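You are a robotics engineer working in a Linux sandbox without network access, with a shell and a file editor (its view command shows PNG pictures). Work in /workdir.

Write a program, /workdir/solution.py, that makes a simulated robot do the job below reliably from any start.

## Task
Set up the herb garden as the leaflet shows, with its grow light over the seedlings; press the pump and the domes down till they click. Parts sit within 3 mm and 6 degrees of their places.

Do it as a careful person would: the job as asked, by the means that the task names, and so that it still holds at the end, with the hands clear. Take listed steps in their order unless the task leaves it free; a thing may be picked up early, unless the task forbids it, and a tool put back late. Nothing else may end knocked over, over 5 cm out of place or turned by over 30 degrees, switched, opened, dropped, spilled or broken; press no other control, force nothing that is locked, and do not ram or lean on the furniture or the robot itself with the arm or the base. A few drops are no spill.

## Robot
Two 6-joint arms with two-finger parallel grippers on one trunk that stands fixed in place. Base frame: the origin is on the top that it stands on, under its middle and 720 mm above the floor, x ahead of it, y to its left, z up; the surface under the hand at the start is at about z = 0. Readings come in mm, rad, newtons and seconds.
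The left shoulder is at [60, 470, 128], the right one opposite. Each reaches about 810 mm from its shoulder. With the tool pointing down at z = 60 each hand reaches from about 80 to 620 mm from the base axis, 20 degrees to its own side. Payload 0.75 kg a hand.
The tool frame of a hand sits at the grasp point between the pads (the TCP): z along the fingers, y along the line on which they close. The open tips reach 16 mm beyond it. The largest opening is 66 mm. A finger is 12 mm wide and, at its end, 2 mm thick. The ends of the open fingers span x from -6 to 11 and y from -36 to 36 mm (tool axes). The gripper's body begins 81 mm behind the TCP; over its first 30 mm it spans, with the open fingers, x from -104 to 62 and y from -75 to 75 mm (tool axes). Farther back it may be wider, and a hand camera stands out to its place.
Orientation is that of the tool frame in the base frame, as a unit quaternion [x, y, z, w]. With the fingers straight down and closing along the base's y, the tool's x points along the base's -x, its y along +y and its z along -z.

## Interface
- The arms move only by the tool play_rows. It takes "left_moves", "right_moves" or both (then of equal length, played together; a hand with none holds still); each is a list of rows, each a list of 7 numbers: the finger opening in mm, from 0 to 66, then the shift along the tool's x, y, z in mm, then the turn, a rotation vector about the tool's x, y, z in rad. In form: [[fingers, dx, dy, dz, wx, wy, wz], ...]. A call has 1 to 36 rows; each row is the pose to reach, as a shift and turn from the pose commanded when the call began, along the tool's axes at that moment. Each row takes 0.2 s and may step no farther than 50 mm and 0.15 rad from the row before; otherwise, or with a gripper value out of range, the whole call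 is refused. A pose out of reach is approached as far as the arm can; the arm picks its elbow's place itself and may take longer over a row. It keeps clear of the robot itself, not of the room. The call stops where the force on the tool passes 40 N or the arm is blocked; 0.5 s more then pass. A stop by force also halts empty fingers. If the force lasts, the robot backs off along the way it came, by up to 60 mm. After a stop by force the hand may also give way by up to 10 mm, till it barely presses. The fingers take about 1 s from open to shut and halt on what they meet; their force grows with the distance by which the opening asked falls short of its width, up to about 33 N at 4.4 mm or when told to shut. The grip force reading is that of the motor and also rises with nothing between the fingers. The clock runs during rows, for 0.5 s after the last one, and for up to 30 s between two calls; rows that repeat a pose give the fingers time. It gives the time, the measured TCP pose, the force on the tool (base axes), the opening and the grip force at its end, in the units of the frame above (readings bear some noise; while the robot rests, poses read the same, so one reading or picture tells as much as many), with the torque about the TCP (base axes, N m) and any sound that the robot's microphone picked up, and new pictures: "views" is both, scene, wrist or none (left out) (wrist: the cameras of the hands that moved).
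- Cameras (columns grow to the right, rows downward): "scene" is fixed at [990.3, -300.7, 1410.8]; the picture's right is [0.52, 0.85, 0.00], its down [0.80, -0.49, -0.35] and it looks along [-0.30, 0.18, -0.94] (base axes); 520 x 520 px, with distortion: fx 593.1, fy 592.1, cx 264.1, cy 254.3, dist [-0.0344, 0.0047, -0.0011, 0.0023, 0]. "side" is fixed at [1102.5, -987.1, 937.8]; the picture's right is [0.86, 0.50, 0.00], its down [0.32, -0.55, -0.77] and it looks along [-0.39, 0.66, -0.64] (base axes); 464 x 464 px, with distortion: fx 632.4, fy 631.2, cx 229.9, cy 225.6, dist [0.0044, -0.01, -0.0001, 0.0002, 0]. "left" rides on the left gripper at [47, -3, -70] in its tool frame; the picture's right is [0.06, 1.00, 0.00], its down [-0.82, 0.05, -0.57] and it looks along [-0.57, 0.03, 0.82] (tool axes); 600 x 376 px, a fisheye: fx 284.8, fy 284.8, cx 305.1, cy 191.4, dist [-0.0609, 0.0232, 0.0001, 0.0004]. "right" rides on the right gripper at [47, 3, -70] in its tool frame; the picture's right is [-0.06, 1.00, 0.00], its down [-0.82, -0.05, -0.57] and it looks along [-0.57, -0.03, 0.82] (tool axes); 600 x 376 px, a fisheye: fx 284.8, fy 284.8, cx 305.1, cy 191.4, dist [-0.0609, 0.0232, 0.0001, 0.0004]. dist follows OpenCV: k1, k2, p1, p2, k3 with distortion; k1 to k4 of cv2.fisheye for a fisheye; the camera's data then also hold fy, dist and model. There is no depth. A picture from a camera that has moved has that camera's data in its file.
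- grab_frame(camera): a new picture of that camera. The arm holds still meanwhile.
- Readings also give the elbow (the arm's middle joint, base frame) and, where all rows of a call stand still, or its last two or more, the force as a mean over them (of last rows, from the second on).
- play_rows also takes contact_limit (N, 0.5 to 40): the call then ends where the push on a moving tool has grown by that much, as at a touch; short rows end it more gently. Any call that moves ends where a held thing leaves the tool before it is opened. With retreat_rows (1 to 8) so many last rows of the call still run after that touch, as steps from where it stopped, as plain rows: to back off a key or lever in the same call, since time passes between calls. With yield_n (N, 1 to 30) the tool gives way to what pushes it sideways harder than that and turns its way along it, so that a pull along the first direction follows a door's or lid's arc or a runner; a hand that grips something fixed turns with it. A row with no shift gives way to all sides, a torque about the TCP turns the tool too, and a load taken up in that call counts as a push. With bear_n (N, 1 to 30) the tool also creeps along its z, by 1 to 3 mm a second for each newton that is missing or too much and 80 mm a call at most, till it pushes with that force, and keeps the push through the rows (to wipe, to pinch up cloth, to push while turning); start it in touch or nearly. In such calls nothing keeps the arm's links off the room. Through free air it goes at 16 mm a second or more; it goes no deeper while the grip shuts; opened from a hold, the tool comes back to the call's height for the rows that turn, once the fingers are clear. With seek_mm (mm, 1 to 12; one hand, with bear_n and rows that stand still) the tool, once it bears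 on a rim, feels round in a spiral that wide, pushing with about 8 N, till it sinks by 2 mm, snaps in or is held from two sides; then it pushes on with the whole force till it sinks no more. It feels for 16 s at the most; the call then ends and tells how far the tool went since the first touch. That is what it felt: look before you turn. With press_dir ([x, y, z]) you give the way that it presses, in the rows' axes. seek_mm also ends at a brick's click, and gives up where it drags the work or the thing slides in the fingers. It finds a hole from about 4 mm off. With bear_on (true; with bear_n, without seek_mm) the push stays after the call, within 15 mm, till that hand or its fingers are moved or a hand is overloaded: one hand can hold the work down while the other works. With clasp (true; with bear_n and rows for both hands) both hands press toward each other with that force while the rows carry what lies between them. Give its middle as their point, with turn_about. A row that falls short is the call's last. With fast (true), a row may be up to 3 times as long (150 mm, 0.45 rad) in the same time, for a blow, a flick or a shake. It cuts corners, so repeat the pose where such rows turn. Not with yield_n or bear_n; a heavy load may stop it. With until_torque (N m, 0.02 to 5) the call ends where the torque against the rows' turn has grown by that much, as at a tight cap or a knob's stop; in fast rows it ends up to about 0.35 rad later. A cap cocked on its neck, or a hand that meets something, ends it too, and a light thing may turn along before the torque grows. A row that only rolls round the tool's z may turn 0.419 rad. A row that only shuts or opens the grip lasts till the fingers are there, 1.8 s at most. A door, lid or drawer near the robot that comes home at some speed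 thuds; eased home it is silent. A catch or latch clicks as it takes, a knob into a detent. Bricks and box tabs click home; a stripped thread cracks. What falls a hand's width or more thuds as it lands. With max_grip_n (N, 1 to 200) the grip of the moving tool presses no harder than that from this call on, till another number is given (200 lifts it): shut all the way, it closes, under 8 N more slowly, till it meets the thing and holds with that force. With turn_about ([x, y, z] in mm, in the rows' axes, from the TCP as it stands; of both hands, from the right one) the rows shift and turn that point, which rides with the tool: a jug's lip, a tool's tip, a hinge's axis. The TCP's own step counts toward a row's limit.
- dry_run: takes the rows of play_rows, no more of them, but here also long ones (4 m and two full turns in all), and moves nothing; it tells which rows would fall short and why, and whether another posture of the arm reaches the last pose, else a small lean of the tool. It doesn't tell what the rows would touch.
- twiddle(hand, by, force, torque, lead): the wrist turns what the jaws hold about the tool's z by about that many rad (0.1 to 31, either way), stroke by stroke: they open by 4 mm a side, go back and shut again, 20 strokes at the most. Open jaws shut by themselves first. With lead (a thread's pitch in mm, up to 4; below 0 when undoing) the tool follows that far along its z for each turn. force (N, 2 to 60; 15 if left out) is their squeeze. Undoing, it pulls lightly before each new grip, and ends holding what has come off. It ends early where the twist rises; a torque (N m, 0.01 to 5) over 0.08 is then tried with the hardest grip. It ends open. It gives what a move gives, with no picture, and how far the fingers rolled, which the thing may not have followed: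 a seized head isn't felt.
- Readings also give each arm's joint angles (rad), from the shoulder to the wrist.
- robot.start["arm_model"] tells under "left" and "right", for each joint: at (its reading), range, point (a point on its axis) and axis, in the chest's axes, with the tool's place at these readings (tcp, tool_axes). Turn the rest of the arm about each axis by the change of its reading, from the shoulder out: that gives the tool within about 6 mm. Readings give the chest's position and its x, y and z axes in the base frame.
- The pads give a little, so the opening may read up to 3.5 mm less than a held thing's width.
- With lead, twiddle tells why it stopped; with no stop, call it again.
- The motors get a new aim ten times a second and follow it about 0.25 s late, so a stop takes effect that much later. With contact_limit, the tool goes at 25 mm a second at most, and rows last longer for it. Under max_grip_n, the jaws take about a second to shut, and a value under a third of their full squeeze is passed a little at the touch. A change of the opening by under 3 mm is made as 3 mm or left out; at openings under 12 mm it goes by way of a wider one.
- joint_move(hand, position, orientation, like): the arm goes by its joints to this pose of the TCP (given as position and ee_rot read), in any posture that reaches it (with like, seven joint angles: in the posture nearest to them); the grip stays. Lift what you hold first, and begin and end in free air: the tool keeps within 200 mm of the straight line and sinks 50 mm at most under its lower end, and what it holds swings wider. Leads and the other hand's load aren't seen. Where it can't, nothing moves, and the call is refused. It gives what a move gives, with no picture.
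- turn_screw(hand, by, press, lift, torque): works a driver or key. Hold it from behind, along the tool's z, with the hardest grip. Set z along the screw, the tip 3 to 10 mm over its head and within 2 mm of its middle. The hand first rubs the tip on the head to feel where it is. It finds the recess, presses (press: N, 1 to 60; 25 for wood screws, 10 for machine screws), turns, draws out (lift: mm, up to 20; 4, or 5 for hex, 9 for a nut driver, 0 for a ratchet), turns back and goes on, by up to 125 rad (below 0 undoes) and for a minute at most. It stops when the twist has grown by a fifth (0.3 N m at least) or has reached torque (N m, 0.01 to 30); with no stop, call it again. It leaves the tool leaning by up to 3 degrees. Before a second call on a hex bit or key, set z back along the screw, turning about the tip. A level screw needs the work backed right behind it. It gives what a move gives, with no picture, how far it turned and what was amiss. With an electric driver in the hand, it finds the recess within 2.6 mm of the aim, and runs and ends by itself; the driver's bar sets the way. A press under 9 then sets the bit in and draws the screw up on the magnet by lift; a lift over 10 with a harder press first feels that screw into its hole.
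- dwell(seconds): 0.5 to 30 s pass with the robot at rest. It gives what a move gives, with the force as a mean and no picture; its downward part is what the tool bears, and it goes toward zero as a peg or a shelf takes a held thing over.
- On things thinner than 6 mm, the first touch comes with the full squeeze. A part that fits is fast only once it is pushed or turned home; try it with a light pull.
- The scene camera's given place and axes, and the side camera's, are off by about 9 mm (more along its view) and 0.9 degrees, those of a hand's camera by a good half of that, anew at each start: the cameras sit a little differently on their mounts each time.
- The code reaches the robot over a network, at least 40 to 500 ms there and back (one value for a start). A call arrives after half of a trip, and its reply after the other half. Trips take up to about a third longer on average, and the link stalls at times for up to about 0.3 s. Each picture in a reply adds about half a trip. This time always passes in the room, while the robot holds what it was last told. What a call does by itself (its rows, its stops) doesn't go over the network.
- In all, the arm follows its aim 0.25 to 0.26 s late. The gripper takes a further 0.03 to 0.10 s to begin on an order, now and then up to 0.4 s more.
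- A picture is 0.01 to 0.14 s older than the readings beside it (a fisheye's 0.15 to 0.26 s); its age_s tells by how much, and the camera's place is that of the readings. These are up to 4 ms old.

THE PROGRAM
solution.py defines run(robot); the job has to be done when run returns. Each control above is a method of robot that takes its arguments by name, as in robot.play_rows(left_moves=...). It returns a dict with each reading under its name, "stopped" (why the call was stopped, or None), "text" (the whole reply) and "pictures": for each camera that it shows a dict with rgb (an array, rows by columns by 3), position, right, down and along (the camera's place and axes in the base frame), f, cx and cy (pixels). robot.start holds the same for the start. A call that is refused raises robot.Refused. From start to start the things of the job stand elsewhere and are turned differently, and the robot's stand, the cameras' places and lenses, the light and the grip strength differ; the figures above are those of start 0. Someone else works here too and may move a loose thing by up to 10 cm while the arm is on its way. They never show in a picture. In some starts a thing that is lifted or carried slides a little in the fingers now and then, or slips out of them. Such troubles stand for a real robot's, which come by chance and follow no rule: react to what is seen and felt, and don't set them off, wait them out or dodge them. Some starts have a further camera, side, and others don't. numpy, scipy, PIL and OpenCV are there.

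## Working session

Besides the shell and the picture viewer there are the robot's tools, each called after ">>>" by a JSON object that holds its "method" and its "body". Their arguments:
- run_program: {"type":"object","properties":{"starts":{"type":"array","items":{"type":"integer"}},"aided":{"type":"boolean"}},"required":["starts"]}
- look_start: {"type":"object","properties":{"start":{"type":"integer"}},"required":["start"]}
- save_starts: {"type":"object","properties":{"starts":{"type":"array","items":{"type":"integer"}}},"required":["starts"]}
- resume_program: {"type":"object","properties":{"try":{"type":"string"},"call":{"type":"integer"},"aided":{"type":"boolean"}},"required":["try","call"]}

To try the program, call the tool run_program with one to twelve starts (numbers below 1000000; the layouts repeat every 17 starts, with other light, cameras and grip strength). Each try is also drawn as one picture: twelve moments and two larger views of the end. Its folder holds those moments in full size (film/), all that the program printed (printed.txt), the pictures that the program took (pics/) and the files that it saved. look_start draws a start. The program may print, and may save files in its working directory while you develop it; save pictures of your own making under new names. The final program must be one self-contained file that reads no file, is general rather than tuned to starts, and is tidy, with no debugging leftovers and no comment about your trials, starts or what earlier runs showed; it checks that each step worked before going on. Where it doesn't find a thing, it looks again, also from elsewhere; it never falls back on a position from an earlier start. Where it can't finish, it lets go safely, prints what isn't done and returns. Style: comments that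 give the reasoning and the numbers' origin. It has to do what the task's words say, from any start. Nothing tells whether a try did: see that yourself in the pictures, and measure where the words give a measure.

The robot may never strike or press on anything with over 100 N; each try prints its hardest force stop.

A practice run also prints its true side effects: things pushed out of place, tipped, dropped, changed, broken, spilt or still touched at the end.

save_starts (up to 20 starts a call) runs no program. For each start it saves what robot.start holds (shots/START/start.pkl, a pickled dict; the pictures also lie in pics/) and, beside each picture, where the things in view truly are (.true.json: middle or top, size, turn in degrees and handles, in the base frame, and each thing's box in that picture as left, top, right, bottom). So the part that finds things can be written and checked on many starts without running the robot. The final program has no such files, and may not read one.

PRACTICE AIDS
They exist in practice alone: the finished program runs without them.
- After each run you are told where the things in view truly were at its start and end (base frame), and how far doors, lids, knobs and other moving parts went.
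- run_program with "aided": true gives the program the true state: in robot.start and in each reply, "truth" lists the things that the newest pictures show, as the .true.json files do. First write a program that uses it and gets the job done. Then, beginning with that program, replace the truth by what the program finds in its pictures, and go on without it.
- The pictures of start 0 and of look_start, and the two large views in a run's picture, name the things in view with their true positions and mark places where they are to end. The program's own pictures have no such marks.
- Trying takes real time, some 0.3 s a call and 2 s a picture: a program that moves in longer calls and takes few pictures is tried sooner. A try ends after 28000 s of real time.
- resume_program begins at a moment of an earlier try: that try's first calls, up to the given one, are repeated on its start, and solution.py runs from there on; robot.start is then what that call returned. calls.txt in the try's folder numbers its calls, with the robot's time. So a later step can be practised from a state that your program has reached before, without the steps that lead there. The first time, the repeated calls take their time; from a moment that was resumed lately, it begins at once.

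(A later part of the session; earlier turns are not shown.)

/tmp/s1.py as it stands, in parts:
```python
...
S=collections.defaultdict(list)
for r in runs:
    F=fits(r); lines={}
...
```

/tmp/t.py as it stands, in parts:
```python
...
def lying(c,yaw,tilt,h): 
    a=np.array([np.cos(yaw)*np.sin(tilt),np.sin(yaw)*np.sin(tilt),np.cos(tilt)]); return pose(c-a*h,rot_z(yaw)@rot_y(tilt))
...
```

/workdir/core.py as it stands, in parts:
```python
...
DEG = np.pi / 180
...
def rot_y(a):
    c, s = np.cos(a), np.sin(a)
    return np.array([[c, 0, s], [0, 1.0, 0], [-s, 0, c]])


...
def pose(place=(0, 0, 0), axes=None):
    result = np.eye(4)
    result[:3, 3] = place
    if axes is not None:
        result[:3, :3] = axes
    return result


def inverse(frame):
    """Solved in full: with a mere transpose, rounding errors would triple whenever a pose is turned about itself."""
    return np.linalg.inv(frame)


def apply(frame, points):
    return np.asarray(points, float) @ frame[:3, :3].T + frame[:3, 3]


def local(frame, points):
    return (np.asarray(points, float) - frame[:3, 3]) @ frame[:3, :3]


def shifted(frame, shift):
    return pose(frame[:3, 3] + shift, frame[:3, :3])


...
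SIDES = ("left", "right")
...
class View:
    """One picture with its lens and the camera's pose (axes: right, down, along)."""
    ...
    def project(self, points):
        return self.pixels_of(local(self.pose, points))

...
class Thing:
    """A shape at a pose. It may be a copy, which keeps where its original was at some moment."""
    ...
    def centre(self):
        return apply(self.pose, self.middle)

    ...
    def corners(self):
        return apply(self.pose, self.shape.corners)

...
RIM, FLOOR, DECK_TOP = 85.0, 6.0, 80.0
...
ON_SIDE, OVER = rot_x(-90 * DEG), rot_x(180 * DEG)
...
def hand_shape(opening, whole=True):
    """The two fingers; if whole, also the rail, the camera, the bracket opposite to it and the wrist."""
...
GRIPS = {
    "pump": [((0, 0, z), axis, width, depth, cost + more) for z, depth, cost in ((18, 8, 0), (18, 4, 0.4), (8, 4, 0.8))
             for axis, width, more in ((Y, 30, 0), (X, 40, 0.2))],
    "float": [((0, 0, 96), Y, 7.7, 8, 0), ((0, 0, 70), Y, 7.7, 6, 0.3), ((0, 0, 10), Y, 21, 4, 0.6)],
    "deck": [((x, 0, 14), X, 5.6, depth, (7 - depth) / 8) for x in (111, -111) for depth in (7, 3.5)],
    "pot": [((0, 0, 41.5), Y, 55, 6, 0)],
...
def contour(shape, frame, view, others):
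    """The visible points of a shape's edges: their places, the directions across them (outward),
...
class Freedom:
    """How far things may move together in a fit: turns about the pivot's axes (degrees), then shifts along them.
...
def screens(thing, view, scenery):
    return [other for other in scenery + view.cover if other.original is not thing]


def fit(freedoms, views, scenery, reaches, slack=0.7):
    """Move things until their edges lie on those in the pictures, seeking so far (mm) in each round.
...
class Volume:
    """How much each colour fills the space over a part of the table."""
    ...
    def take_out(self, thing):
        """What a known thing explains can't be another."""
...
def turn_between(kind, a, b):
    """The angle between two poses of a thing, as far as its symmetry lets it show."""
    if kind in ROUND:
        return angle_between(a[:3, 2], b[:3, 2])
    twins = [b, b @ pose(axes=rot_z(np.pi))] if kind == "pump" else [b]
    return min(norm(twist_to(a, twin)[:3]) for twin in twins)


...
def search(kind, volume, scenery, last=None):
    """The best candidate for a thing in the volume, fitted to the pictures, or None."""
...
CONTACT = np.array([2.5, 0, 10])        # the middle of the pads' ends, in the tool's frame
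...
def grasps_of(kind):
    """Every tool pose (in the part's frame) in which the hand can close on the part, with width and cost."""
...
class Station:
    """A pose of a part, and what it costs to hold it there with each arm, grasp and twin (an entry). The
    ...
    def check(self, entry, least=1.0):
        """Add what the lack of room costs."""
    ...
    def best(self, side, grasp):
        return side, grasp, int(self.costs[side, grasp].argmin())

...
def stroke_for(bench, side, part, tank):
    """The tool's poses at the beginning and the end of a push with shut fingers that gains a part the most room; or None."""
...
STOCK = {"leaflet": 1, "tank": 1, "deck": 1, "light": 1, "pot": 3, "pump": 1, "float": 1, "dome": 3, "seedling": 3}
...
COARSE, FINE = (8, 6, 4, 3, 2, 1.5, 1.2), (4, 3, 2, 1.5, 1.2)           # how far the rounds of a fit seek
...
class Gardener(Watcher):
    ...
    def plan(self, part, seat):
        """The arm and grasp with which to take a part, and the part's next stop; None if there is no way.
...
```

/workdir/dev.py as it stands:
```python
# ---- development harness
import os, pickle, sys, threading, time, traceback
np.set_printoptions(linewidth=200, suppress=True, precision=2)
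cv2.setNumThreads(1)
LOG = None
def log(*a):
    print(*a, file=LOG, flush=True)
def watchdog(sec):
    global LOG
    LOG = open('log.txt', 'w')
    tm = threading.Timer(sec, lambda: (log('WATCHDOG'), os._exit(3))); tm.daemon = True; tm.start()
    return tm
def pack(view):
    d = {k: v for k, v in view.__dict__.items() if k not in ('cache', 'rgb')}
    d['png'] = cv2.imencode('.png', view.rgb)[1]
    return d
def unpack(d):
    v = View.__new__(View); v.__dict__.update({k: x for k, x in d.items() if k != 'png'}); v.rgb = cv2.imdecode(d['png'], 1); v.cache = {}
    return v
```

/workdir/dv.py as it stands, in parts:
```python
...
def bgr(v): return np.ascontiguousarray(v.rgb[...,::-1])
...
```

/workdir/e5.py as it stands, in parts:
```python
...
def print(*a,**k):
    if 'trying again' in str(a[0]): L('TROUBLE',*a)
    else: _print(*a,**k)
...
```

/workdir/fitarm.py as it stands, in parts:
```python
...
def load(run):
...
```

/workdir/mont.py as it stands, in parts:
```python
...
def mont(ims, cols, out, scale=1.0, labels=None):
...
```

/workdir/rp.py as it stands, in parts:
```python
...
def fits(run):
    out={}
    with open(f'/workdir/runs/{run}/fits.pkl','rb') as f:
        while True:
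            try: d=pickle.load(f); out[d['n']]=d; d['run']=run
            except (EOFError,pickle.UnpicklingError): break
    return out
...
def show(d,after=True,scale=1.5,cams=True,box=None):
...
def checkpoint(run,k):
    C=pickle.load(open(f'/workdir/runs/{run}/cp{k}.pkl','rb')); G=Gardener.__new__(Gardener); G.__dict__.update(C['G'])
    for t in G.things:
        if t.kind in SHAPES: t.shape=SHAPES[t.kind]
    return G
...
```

```bash
cd /workdir && python3 build.py >/dev/null; cp final_candidate_2.py solution.py; sed -i "s#^for r in runs:#for r in [r for r in runs if os.path.exists(f'/workdir/runs/{r}/fits.pkl')]:#" /tmp/s1.py && ./py /tmp/s1.py; cat build.py; cmp solution.py final_candidate_2.py
```

```text
float 218 support pct [0.33 0.44 0.53 0.68 0.79 0.9 ] turn [0.2 0.6 0.9 2. ]
   low [(0.33, '0222001', 15), (0.44, '0232008', 15), (0.44, '0232008', 12), (0.45, '0222001', 9), (0.46, '0222001', 12), (0.46, '0171009', 9)]
   turn [(np.float64(2.0), 0.66, '0222006', 14), (np.float64(2.0), 0.83, '0171011', 9), (np.float64(0.9), 0.89, '0222001', 3), (np.float64(0.7), 0.91, '0211016', 3), (np.float64(0.6), 0.89, '0232007', 4)]
pump 372 support pct [0.12 0.31 0.47 0.62 0.79 0.89] turn [0.3 2.  3.6 5.7]
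   low [(0.12, '0181008', 146), (0.18, '0181008', 152), (0.29, '0181008', 149), (0.3, '0181008', 335), (0.31, '0181008', 143), (0.32, '0181008', 317)]
   turn [(np.float64(5.7), 0.61, '0181008', 158), (np.float64(4.7), 0.41, '0181008', 320), (np.float64(4.4), 0.64, '0181008', 338), (np.float64(3.8), 0.4, '0181008', 140), (np.float64(3.6), 0.53, '0181008', 369)]
deck 412 support pct [0.61 0.81 0.84 0.89 0.91 0.93] turn [0.2 0.9 2.  3. ]
   low [(0.61, '0211024', 42), (0.77, '0262027', 39), (0.8, '0262025', 43), (0.81, '0171015', 59), (0.81, '0262022', 33), (0.81, '0171015', 67)]
   turn [(np.float64(3.0), 0.88, '0211017', 42), (np.float64(2.8), 0.93, '0222006', 57), (np.float64(2.2), 0.83, '0232011', 71), (np.float64(2.1), 0.89, '0262022', 155), (np.float64(2.1), 0.92, '0211024', 43)]
pot 384 support pct [0.21 0.5  0.67 0.78 0.82 0.88] turn [0.4 1.3 4.8 8.3]
   low [(0.21, '0171011', 82), (0.21, '0171011', 83), (0.49, '0211025', 101), (0.49, '0211025', 77), (0.5, '0211025', 76), (0.52, '0222000', 81)]
   turn [(np.float64(8.3), 0.81, '0232011', 99), (np.float64(7.0), 0.75, '0171011', 87), (np.float64(5.0), 0.84, '0171006', 102), (np.float64(4.8), 0.78, '0171006', 103), (np.float64(4.8), 0.87, '0171011', 102)]
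seedling 391 support pct [0.62 0.68 0.75 0.82 0.85 0.89] turn [0.4 1.  2.1 3.1]
   low [(0.62, '0211024', 134), (0.64, '0211024', 137), (0.64, '0232012', 122), (0.66, '0171015', 133), (0.68, '0262021', 122), (0.68, '0211024', 133)]
   turn [(np.float64(3.1), 0.82, '0262027', 117), (np.float64(2.9), 0.77, '0211025', 112), (np.float64(2.6), 0.87, '0171011', 134), (np.float64(2.5), 0.64, '0232012', 122), (np.float64(2.0), 0.85, '0222001', 130)]
dome 629 support pct [0.11 0.37 0.47 0.57 0.64 0.78] turn [0.8 3.4 4.7 7.1]
   low [(0.11, '0262021', 201), (0.28, '0262021', 200), (0.3, '0262021', 204), (0.31, '0232012', 177), (0.32, '0181012', 134), (0.35, '0222002', 181)]
   turn [(np.float64(7.1), 0.28, '0262021', 200), (np.float64(6.1), 0.52, '0232012', 178), (np.float64(5.7), 0.63, '0211018', 165), (np.float64(5.4), 0.59, '0262027', 146), (np.float64(4.9), 0.68, '0181003', 160)]
light 2262 support pct [0.03 0.2  0.35 0.61 0.7  0.83] turn [ 1.   6.6 12.3 22.2]
   low [(0.03, '0222000', 281), (0.03, '0222000', 313), (0.04, '0222000', 329), (0.06, '0171015', 221), (0.07, '0171005', 205), (0.09, '0211013', 223)]
   turn [(np.float64(22.2), 0.34, '0211014', 260), (np.float64(21.9), 0.19, '0222000', 377), (np.float64(21.3), 0.26, '0222000', 393), (np.float64(17.7), 0.18, '0262023', 266), (np.float64(17.2), 0.35, '0262023', 410)]
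import glob,sys
src=''.join(open(f).read() for f in sorted(glob.glob('/workdir/src/*.py')))
open('/workdir/core.py','w').write(src)
if len(sys.argv)>1:
    dev='' if sys.argv[1]=='final' else '\n\n'+open('/workdir/dev.py').read()+('' if sys.argv[1]=='dev' else '\n\n'+open(sys.argv[1]).read())
    open('/workdir/solution.py','w').write(src+dev)
```

```bash
cd /workdir && cat > /tmp/s2.py <<'E'
from rp import *
G=checkpoint('026_start2022',7); A=G.arms['right']
def view(n):
    f=f'/workdir/runs/028_start2039/pics/{n}_right'; p=json.load(open(f+'.json')); p['rgb']=cv2.imread(f+'.png')[...,::-1].copy(); v=View('right',p)
    tool=v.pose@inverse(A.mount); v.cover=[Thing('fingers',tool,hand_shape(36,False))]; v.cast=np.array([0.0,0]); return v,tool
def draw(v,t,txt):
    im=bgr(v).copy(); p,_,_,al=contour(t.shape,t.pose,v,v.cover)
    for u,a in zip(v.project(p),al): cv2.circle(im,tuple(np.round(u).astype(int)),1,(255,0,255) if a else (0,0,255),-1)
    cv2.putText(im,txt,(4,16),0,.5,(0,255,255)); return im
ims=[]
v,tool=view(455); best=[]
for lean in range(-90,91,15):
    t=Thing('seedling',tool@pose(CONTACT,rot_y(lean*DEG)@OVER)@pose(-48*Z))
    fit([Freedom([t],tool@pose(CONTACT),[3,10,3,3,3,3])],[v],[],COARSE,0.01); best.append((t.support,lean,inverse(tool)@t.pose)); print(lean,round(t.support,2),t.shown,best[-1][2][:3,2].round(2),local(tool,apply(t.pose,48*Z)).round(1))
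ih=max(best,key=lambda b:b[0])[2]
for n in (455,459,462):
    v,tool=view(n); pads=tool@pose(CONTACT,rot_y(np.arctan2(tool[2,0],tool[2,2])))
    t=Thing('seedling',tool@ih); fit([Freedom([t],pads,[1,3,1,1,.5,3],tool@ih)],[v],[],COARSE[1:],0.01); ims.append(draw(v,t,'%d %.2f'%(n,t.support)))
    print(n,'plain',round(t.support,2),t.shown)
    R=[]
    for a in range(-90,91,15):
        t=Thing('seedling',pads@pose(axes=rot_y(a*DEG))@inverse(pads)@tool@ih); fit([Freedom([t],pads,[1,8,1,2,.5,3])],[v],[],COARSE[1:],0.01); R.append((t.support,a,t))
    print('  ',[(a,round(float(s),2),int(t.shown),round(turn_between('seedling',t.pose,tool@ih)/DEG)) for s,a,t in R])
    s,a,t=max(R,key=lambda r:r[0]); ims.append(draw(v,t,'%d %.2f a%d up %.2f'%(n,s,a,t.pose[2,2])))
d=fits('017_start1011'); ims+=show(d[82],scale=1)+show(d[87],scale=1)
mont(ims,2,'/workdir/view/m.png')
E
./py /tmp/s2.py; grep -n "fit#7[5-9] \|fit#8[0-9] " -A1 runs/017_start1011/log.txt | cut -c1-200
```

```text
-90 0.51 25 [ 0.91 -0.01 -0.42] [1.  3.2 8.5]
-75 0.52 24 [ 0.86 -0.01 -0.51] [0.5 2.8 7.9]
-60 0.65 24 [ 0.8  0.  -0.6] [-0.7  3.1  7.8]
-45 0.61 22 [ 0.75  0.   -0.66] [-0.2  3.4  7.3]
-30 0.66 33 [ 0.46  0.   -0.89] [-0.8  3.5  9.1]
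-15 0.71 23 [ 0.28  0.   -0.96] [-0.4  3.5  9.2]
0 0.72 26 [ 0.21 -0.01 -0.98] [-0.8  3.3  9.5]
15 0.67 26 [ 0.14 -0.01 -0.99] [-1.1  3.2  9.6]
30 0.18 49 [-0.45  0.01 -0.9 ] [0.4 2.9 9.4]
45 0.13 55 [-0.68  0.01 -0.74] [0.6 2.6 9.2]
60 0.06 53 [-0.89 -0.   -0.46] [2.2 0.2 9.8]
75 0.24 58 [-1.   -0.01 -0.01] [-0.7  3.9  7.7]
90 0.27 59 [-0.99 -0.01  0.15] [-0.   3.4  8. ]
455 plain 0.71 22
   [(-90, 0.19, 49, 91), (-75, 0.15, 46, 72), (-60, 0.45, 23, 54), (-45, 0.66, 25, 39), (-30, 0.69, 23, 29), (-15, 0.69, 29, 15), (0, 0.75, 22, 2), (15, 0.62, 25, 4), (30, 0.18, 44, 28), (45, 0.2, 49, 41), (60, 0.14, 54, 55), (75, 0.14, 57, 80), (90, 0.23, 58, 99)]
459 plain 0.26 22
   [(-90, 0.13, 50, 91), (-75, 0.13, 47, 75), (-60, 0.13, 44, 57), (-45, 0.23, 24, 41), (-30, 0.24, 24, 29), (-15, 0.24, 39, 17), (0, 0.27, 23, 0), (15, 0.47, 47, 28), (30, 0.42, 48, 36), (45, 0.37, 53, 48), (60, 0.32, 60, 64), (75, 0.38, 58, 73), (90, 0.36, 59, 84)]
462 plain 0.25 22
   [(-90, 0.16, 49, 90), (-75, 0.17, 45, 71), (-60, 0.12, 44, 61), (-45, 0.29, 23, 47), (-30, 0.15, 23, 30), (-15, 0.16, 40, 16), (0, 0.27, 23, 2), (15, 0.47, 47, 28), (30, 0.44, 47, 32), (45, 0.36, 54, 50), (60, 0.41, 60, 65), (75, 0.41, 57, 78), (90, 0.4, 57, 84)]
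164: 310  688      fit#75 [310] tank 0.70[1.] d[ 0.5  0.1 -0.2] r[ 0.1 -0.1 -0. ] | deck 0.89[1.] d[-0.   0.  -0.7] r[ 0.4 -0.  -0. ]
165: 311  688      fit#76 [311] tank 0.70[0.8] d[-0.  0. -0.] r[0. 0. 0.]
166: 314  700      fit#77 [314] tank 0.81[1.] d[-0. -0.  0.] r[-0.  0.  0.]
167: 314  700      fit#78 [310, 311, 314] tank 0.82[1.  0.8 1. ] d[-0.3 -0.1 -0.1] r[-0. -0. -0.] | deck 0.87[1.  0.8 1. ] d[0.1 0.1 0.1] r[0.  0.1 0.1]
168- 314  700     =sight off [-0.1  0.8  0.2] tilt [-0.2 -0.  -0. ] w 5.1 slip [-0.3  0.6 -0.8]
--
171: 323  720 fit#79 [321, 323] tank 0.89[1.  0.9] d[-0.2 -0.  -0.2] r[ 0.  -0.1  0.2] | deck 0.89[0.9 0.9] d[-1.2 -0.4 -0. ] r[ 0.3 -0.4  0.2]
172- 323  720 =sits True off [-0.3  1.   0.2] tilt [-0.3 -0.2 -0. ] 
--
176: 329  738   fit#80 [327, 329] pot 0.71[0.7 0.8] d[ 1.1 -0.   0.5] r[ 1.9 -0.5  0.4]
177: 331  742   fit#81 [327, 329, 331] pot 0.74[0.7 0.8 0.8] d[ 0.1 -0.4  0.4] r[-0.5 -1.  -0.5]
178- 335  749  =grip opening 54.0 lean 37 camup 0.6 at [ 0.  0. 42.]
179: 337  751  fit#82 [337] pot 0.21[0.3] d[-0.   0.2 -2.4] r[ 0.4  0.  -0. ]
180- 337  751 set_down R [343.9   6.2  20. ]
181: 339  757  fit#83 [339] pot 0.21[0.3] d[ 0.   0.1 -1.3] r[ 1.6  0.  -0. ]
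182- 350  774  =lower True [ 1.4 -0.8  0.9]
--
185: 359  797   fit#84 [357, 359] pot 0.50[0.5 0.6] d[8.1 1.9 5.2] r[ 6.4 -5.   9.3]
186- 359  797   !! grip Trouble('the pot lies otherwise than it seemed')
--
192: 364  808   fit#85 [362, 364] pot 0.56[0.6 0.6] d[1.3 2.  1.4] r[ 3.3  2.  -1.4]
193: 366  812   fit#86 [362, 364, 366] pot 0.60[0.6 0.7 0.6] d[-1.8  0.5  1.4] r[-1.5  1.9 -4.2]
194- 371  821  =grip opening 54.0 lean 23 camup 0.4 at [ 0.  0. 42.]
195: 373  823  fit#87 [373] pot 0.75[0.8] d[-1.4  1.3  4.4] r[-6.3  0.4 -3.1]
196- 373  823 insert L [68.  0. 40.]
--
198: 377  838   fit#88 [377] tank 0.84[1.] d[ 1.2 -0.5  0.9] r[-0.  -0.  -0.1] | pot 0.63[0.7] d[-0.3 -1.2 -0. ] r[0.  0.5 0.1]
199: 378  838   fit#89 [378] tank 0.83[0.9] d[-0.  0. -0.] r[0. 0. 0.]
200- 378  838   fit#90 [377, 378] tank 0.89[1.  0.9] d[-0.   0.3  0.2] r[-0. -0.  0.] | pot 0.72[0.7 0.9] d[ 0.1 -0.4 -1. ] r[ 2.1 -1.1 -0.1]
```

View /workdir/view/m.png

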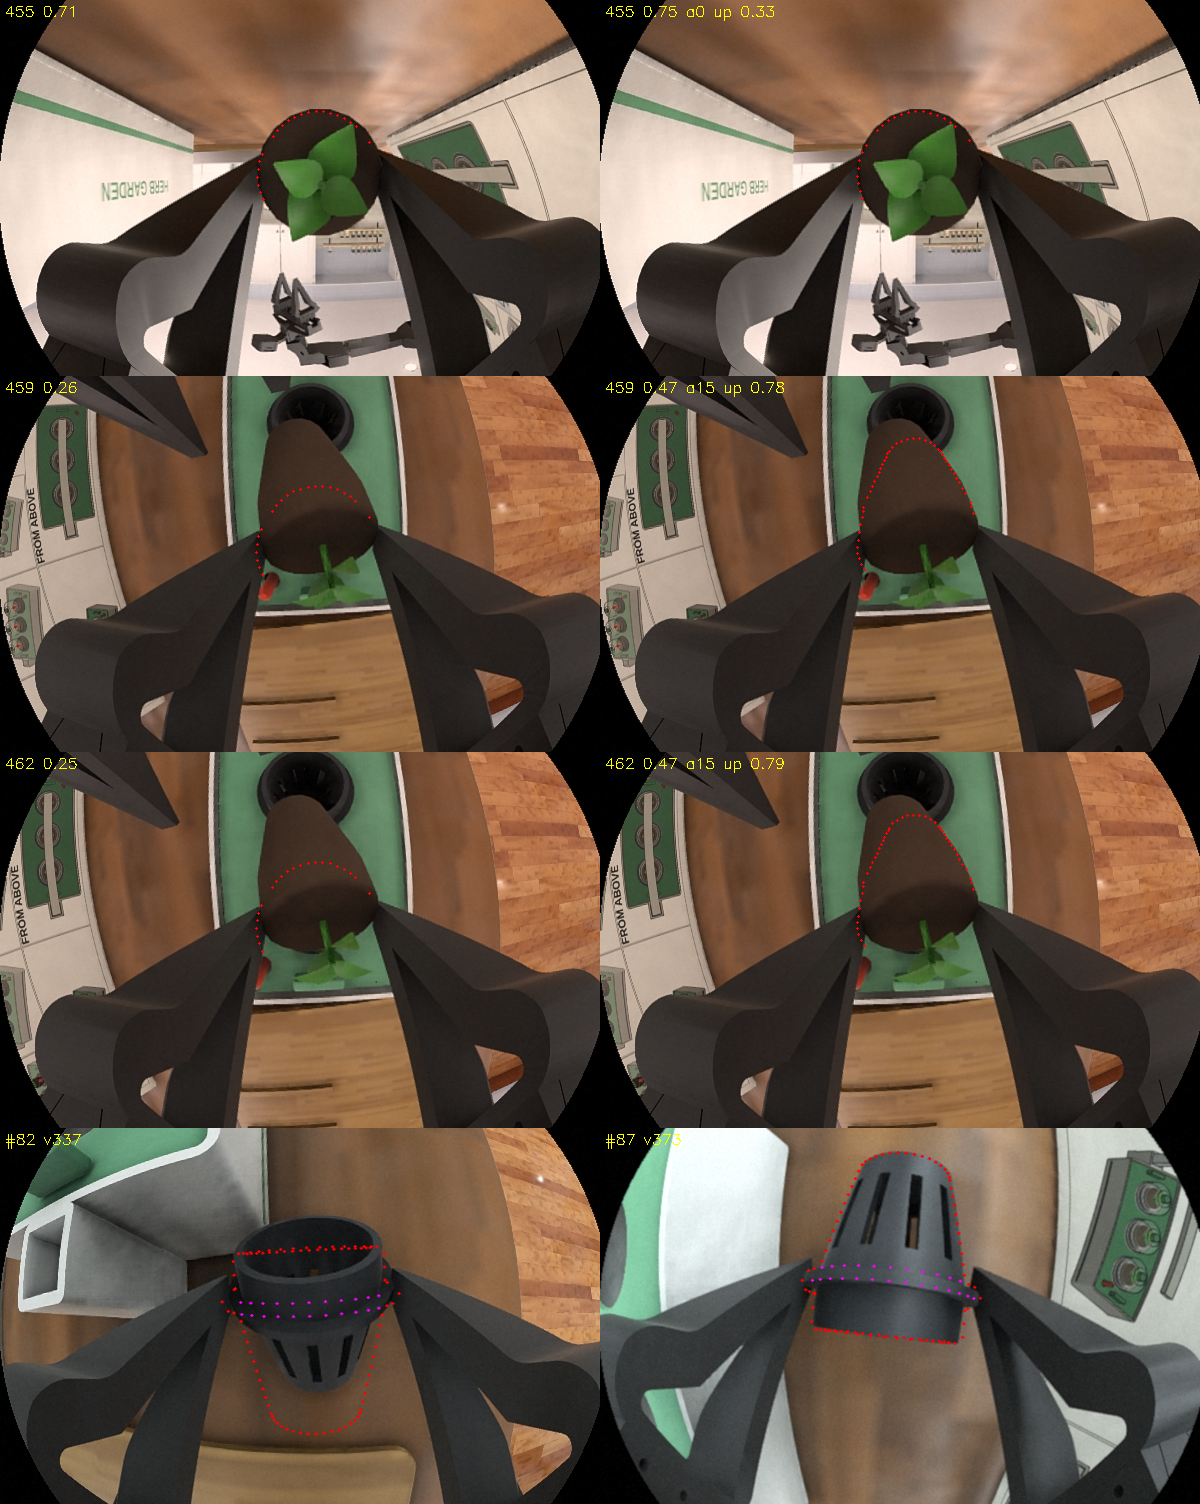

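```bash
cd /workdir && for r in 022_start2004 026_start2025; do echo == $r; grep -n "left the tool" runs/$r/log.txt | head -3 | cut -c1-80; n=$(grep -n "left the tool" runs/$r/log.txt | tail -1 | cut -d: -f1); sed -n "$((n-14)),$((n+14))p" runs/$r/log.txt | cut -c1-170; done; echo; grep -h -A3 "TROUBLE.*left the tool" runs/02[1-6]*/log.txt runs/01[78]*/log.txt | grep -E "recover|search" | cut -c1-90
```

```text
== 022_start2004
307: 541 1037    REPLY stopped in row 7 (left hand): the held thing left the too
308: 541 1037  !! insert Stopped('stopped in row 7 (left hand): the held thing l
309: 541 1037 TROUBLE stopped in row 7 (left hand): the held thing left the tool
 515  985    =push -20.0 [497.5 -70.7 146.6] F[6.0, -9.9, 21.4]
 516  986   =press_home True h -0.5
 524 1003 fit#135 [522, 524] tank 0.85[0.9 0.9] d[ 0.5 -0.3 -1.8] r[-0.1 -0.1 -0.5] | dome 0.77[0.8 0.8] d[-0.8 -0.  -2.4] r[ 0.2  1.  -0.4]
 524 1003 =sits True off [ 0.1 -1.6 -0.7] tilt [-1.2  0.2  0.1] 
 524 1003 ######## step 11 dome cpu 52
 524 1003 =plan [L [[ 7.4 -2.  65.3] 13.60] None]
 524 1003 lift L dome[418.5 354.   38.8] [[ 7.4 -2.  65.3] 13.60]
 529 1014   fit#136 [527, 529] dome 0.50[0.5 0.6] d[-2.6 -0.6  0.4] r[0.8 0.3 0. ]
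 531 1020   fit#137 [527, 529, 531] dome 0.55[0.5 0.6 0.7] d[0.4 0.6 0.2] r[ 1.1  1.2 -0.2]
 537 1028  =grip opening 12.4 lean 31 camup 0.5 at [ 0. -0. 58.]
 539 1030  fit#138 [539] dome 0.73[0.8] d[-0.5  0.3  1.5] r[0.2 0.8 0. ]
 539 1030 insert L [ 0.  0. 83.]
 541 1037    REPLY stopped in row 7 (left hand): the held thing left the tool; the commanded pose is now the measured one ['heard: thud', 'stopped in row 7 (left hand): t
 541 1037  !! insert Stopped('stopped in row 7 (left hand): the held thing left the tool; the commanded pose is now the measured one')
 541 1037 TROUBLE stopped in row 7 (left hand): the held thing left the tool; the commanded pose is now the measured one; trying again
 541 1037 recover dome[505.5  72.7 187.1] [ 0.  0. 83.] False
 542 1038    REPLY None ['heard: thud']
 543 1039  find_again dome[505.4  72.7 187. ]
 552 1059   search dome None
 552 1059   search dome [424. 204. 113.] 0.42 up -0.06
 552 1059 =plan [R [[-8.8 -5.1 66.2] 13.60] None]
 552 1059 lift R dome[424.4 203.6 113.1] [[-8.8 -5.1 66.2] 13.60]
 557 1074  fit#139 [555, 557] tank 0.68[0.9 0.7] d[0.3 2.6 0.6] r[ 0.1 -0.1  0. ]
 562 1090   fit#140 [560, 562] dome 0.08[0.2 0.1] d[-2.4 -0.9  0.1] r[ 0.2 -0.   0.5]
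 564 1093   fit#141 [560, 562, 564] dome 0.12[0.2 0.1 0.2] d[-2.5 -3.3 -2.6] r[ 0.2 -0.3  0.5]
 564 1093   find_again dome[424.4 203.6 113.1]
 573 1114    search dome None
 573 1114    search dome None
 582 1138    search dome None
== 026_start2025
300: 551 1159    REPLY stopped in row 16 (left hand): the held thing left the to
301: 551 1159  !! insert Stopped('stopped in row 16 (left hand): the held thing 
302: 551 1159 TROUBLE stopped in row 16 (left hand): the held thing left the too
 525 1093  =lower True [-0.2  0.1  0.7]
 534 1113 fit#133 [531, 534] tank 0.73[1.  0.7] d[-0.1  0.2  0.1] r[ 0.  -0.   0.1] | seedling 0.73[0.9 0.9] d[-0.1  0.3  1.6] r[-0.   0.1  0.1]
 534 1113 FINAL seedling [ 0.1 -0.2]
 534 1113 =sits True off [0.  0.1 1.4] tilt [-0.1  0.   0. ] 
 534 1113 ######## step 10 dome cpu 52
 534 1113 =plan [L [[ -6.1 -10.6  63.2] 13.60] None]
 534 1113 lift L dome[450.5 232.4  37.6] [[ -6.1 -10.6  63.2] 13.60]
 539 1126   fit#134 [537, 539] dome 0.71[0.8 0.7] d[-0.1  0.4 -0.6] r[-0.8  0.   0.5]
 542 1137   fit#135 [537, 539, 542] dome 0.67[0.8 0.6 0.7] d[ 0.4 -0.3 -0.4] r[-0.7 -0.6  0.5]
 547 1145  =grip opening 12.1 lean 52 camup 0.8 at [-1. -2. 59.]
 549 1147  fit#136 [549] dome 0.58[0.7] d[1.  1.6 3. ] r[ 1.9 -1.2 -0. ]
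 549 1147 insert L [-68.   0.  83.]
 551 1159    REPLY stopped in row 16 (left hand): the held thing left the tool; the commanded pose is now the measured one ['heard: thud, thud, thud', 'stopped in row 16 
 551 1159  !! insert Stopped('stopped in row 16 (left hand): the held thing left the tool; the commanded pose is now the measured one')
 551 1159 TROUBLE stopped in row 16 (left hand): the held thing left the tool; the commanded pose is now the measured one; trying again
 551 1159 recover dome[489.7 -51.4 283.3] [-68.   0.  83.] False
 553 1162  find_again dome[489.7 -51.5 283.9]
 563 1188   search dome None
 563 1188   search dome None
 572 1213   search dome [ 478. -128.   35.] 0.42 up -0.08
 572 1213 =plan None
 572 1213 =plan [L [[ 8.6  8.6 63.2] 13.60] None]
 572 1213 lift L dome[414.1 312.   36.9] [[ 8.6  8.6 63.2] 13.60]
 578 1231   fit#137 [576, 578] dome 0.55[0.6 0.6] d[-0.2 -0.7  0.3] r[ 0. -0.  0.]
 580 1237   fit#138 [576, 578, 580] dome 0.59[0.6 0.6 0.7] d[ 0.1  0.  -0.3] r[-0.8  0.1  0. ]
 584 1244  =grip opening 12.1 lean 53 camup 0.8 at [ 2.  2. 59.]
 586 1246  fit#139 [586] dome 0.67[0.8] d[-0.6 -0.4 -0.4] r[-1.   1.2 -0. ]
 586 1246 insert L [-68.   0.  83.]
 588 1255  =watch 1

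 521 1024 recover seedling[536.8 175.9 166.7] [68.  0. 43.] False
 531 1041   search seedling [596. 296.  26.] 0.94 up 0.18
 541 1037 recover dome[505.5  72.7 187.1] [ 0.  0. 83.] False
 493 1111 recover seedling[339.1 141.4  11.4] [-68.   0.  43.] False
 771 1701 recover light[474.4 383.   46.9] [-138.5    0.    29.5] False
 781 1722   search light [472. 384.  20.] 0.79 up 0.00
 130  301 recover pump[ 619.8 -335.1  102.9] [0. 0. 6.] False
 141  328   search pump [ 615. -398.   22.] 0.94 up 1.00
 626 1207 recover seedling[653.  435.7 136.5] [68.  0. 43.] False
 637 1234   search seedling [623. 472.  23.] 0.82 up 0.29
 817 1583 recover dome[506.8  55.7 206.9] [ 0.  0. 83.] False
 827 1602   search dome [628. 119.  23.] 0.74 up -0.48
 551 1159 recover dome[489.7 -51.4 283.3] [-68.   0.  83.] False
 563 1188   search dome None
 609 1278 recover seedling[351.7  96.9   8. ] [ 0.  0. 43.] False
 454  818 recover seedling[349.3 126.6   7.1] [-68.   0.  43.] False
 163  329 recover pump[ 610.3 -259.6  101.6] [0. 0. 6.] False
 173  348   search pump [ 595. -253.   24.] 0.88 up -0.01
 216  439 recover pump[351.4  92.3  71.9] [0. 0. 6.] False
 227  461   search pump None
 727 1114 recover pump[346.5  53.   46.2] [0. 0. 6.] False
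 737 1131   search pump [346.  52.  23.] 0.74 up 1.00
 490  905 recover seedling[337.5 141.6  10.9] [-68.   0.  43.] False
```

```bash
cd /workdir && cat > /tmp/s3.py <<'E'
from rp import *
G=checkpoint('026_start2022',7); A=G.arms['right']
print(G.tank.centre, [ (t.kind,t.centre.round()) for t in G.things if t.kind in STOCK])
def view(n):
    f=f'/workdir/runs/028_start2039/pics/{n}_right'; p=json.load(open(f+'.json')); p['rgb']=cv2.imread(f+'.png')[...,::-1].copy(); v=View('right',p)
    tool=v.pose@inverse(A.mount); v.cover=[Thing('fingers',tool,hand_shape(47,False))]; v.cast=np.array([0.0,0]); return v
V=[view(n) for n in (476,479,481,483,485,487,489,491)]
tank=G.garden
for v in V:
    best=None; P=v.pose
    for d in [0*X]+[10*s*a for s in(1,-1) for a in (X,Y,Z)]+[20*s*a for s in(1,-1) for a in (X,Y,Z)]:
        v.pose=shifted(P,d); c,=fit([Freedom(G.garden,G.tank.pose,[0.01]*6)],[v],G.garden,(16,12,8,6,4,3,2,1.5),15)
        s=G.tank.support+G.garden[3].support
        if best is None or s>best[0]: best=(s,c)
    v.pose=best[1]; v.cover[0].pose=v.pose@inverse(A.mount); print(round(best[0],2),(v.pose-P)[:3,3].round(1))
vol=Volume(V,G.tank.corners.min(0)[:2]-40,G.tank.corners.max(0)[:2]+40,G.table+DECK_TOP)
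for o in G.garden: vol.take_out(o)
t=search('seedling',vol,G.garden); print(t and (t.support,t.centre,t.pose[:3,2],local(G.tank.pose,t.centre)))
pickle.dump(inverse(G.tank.pose)@t.pose,open('/tmp/lying.pkl','wb'))
ims=[]
for v in V[:6]:
    im=bgr(v).copy()
    for th,c in [(t,(0,0,255))]+[(g,(255,255,0)) for g in G.garden]:
        p,_,_,al=contour(th.shape,th.pose,v,screens(th,v,G.garden+[t]))
        for u in v.project(p): cv2.circle(im,tuple(np.round(u).astype(int)),1,c,-1)
    ims.append(im)
mont(ims,3,'/workdir/view/m.png',0.85)
E
time ./py /tmp/s3.py
```

```text
[498.56  26.4   42.23] [('leaflet', array([181., -22., 137.])), ('tank', array([499.,  26.,  42.])), ('deck', array([497.,  12.,  87.])), ('light', array([445., 381.,  15.])), ('pot', array([497.,  13.,  67.])), ('pot', array([507.,  79.,  67.])), ('pot', array([488., -55.,  67.])), ('float', array([450., -85.,  58.])), ('dome', array([444., 334.,  37.])), ('dome', array([465., 481.,  36.])), ('dome', array([410., 412.,  38.])), ('seedling', array([619., 414.,  38.])), ('seedling', array([627., 259.,  38.])), ('seedling', array([647., 488.,  20.])), ('pump', array([497.,  13.,  21.]))]
1.45 [0.1 0.3 1.6]
1.0 [ 3.4 -9.1 -8.9]
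1.41 [-0.5 -7.   2.9]
0.89 [ -5.9 -10.6  -9.9]
1.61 [ 0.2 -3.8 -1.7]
0.42 [  3.7  -9.  -10.3]
0.94 [ 1.9 -7.  -2. ]
0.57 [  5.9 -13.2 -11.1]
(np.float64(0.7634932204582764), array([487.92, -52.24, 107.11]), array([-0.03, -0.97, -0.26]), array([ 65.62,   0.28, 107.3 ]))
real	0m12.837s
user	0m12.955s
sys	0m0.150s
```

View /workdir/view/m.png

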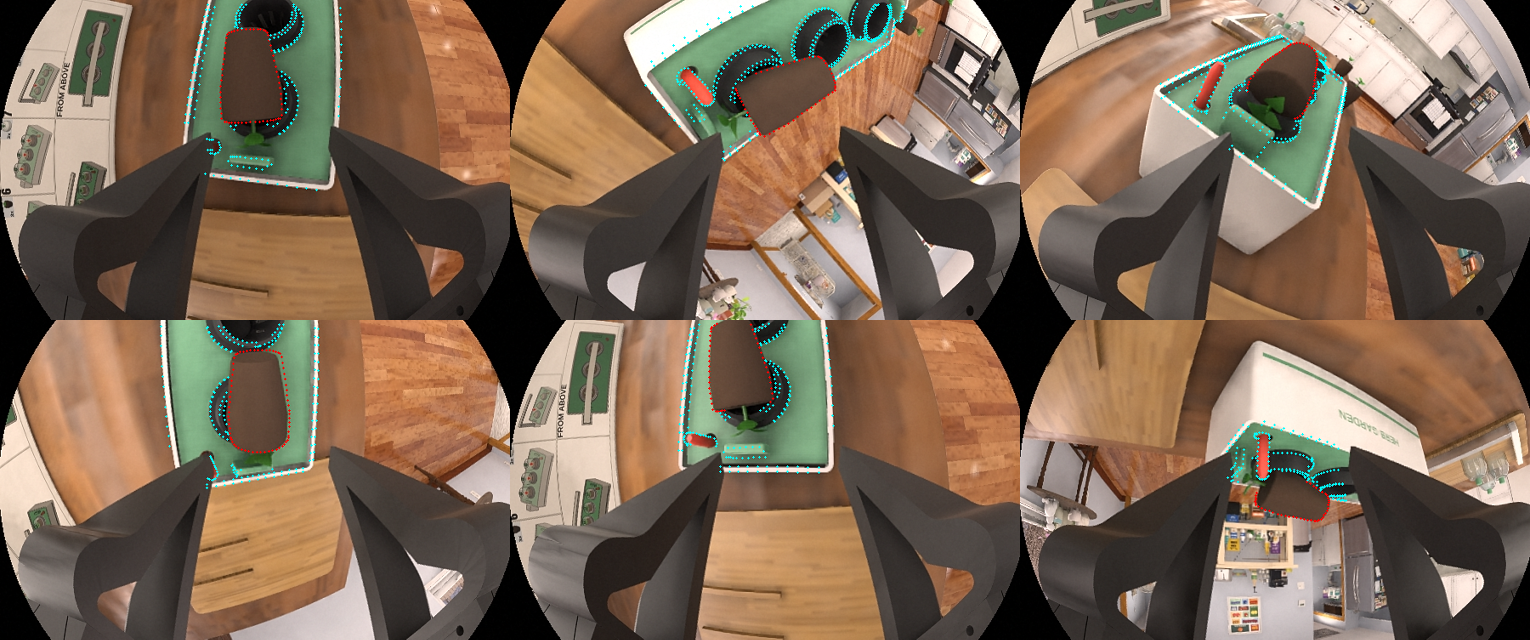

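```bash
cd /workdir && cat > /tmp/s4.py <<'E'
from rp import *
import time
G=checkpoint('026_start2022',7)
rel=pickle.load(open('/tmp/lying.pkl','rb'))
S=[t for t in G.things if t.kind=='seedling']; t=S[2]; t.pose=G.tank.pose@rel
seat=pose(68*X+43*Z)
for name,extra in (('plain',[]),('mid',[((0,0,30),Y,35.3,6,1.5)])):
    GRIPS['seedling']+=extra; grasps_of.cache_clear(); g=grasps_of('seedling'); print(name,len(g[0]))
    t0=time.time(); p=G.plan(t,seat); print('  plan',p and (p[0].side,apply(p[1][0],CONTACT).round(),p[1][1],p[2] and p[2][0][:3,3].round()),'%.1fs'%(time.time()-t0))
    st=Station(G,t,t.pose,g); n=0
    for e in zip(*np.nonzero(np.isfinite(st.costs))):
        st.check(tuple(e)); n+=np.isfinite(st.costs[tuple(e)])
    print('  free entries',n,np.sort(st.costs.ravel())[:4].round(1))
for side in SIDES: s=stroke_for(G,side,t,G.tank); print(side,s and (s[0][:3,3].round(),s[1][:3,3].round()))
E
time ./py /tmp/s4.py
```

```text
plain 38
  plan ('right', array([ 0.,  0., 48.]), np.float64(38.2), None) 0.5s
  free entries 4 [2.3 2.3 2.8 2.9]
mid 72
  plan ('right', array([ 0.,  0., 48.]), np.float64(38.2), None) 0.6s
  free entries 25 [2.3 2.3 2.8 2.8]
left (array([474.,  -2., 124.]), array([479., -42., 124.]))
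right (array([464., -30., 130.]), array([486., -63., 130.]))
real	0m3.649s
user	0m4.085s
sys	0m0.112s
```

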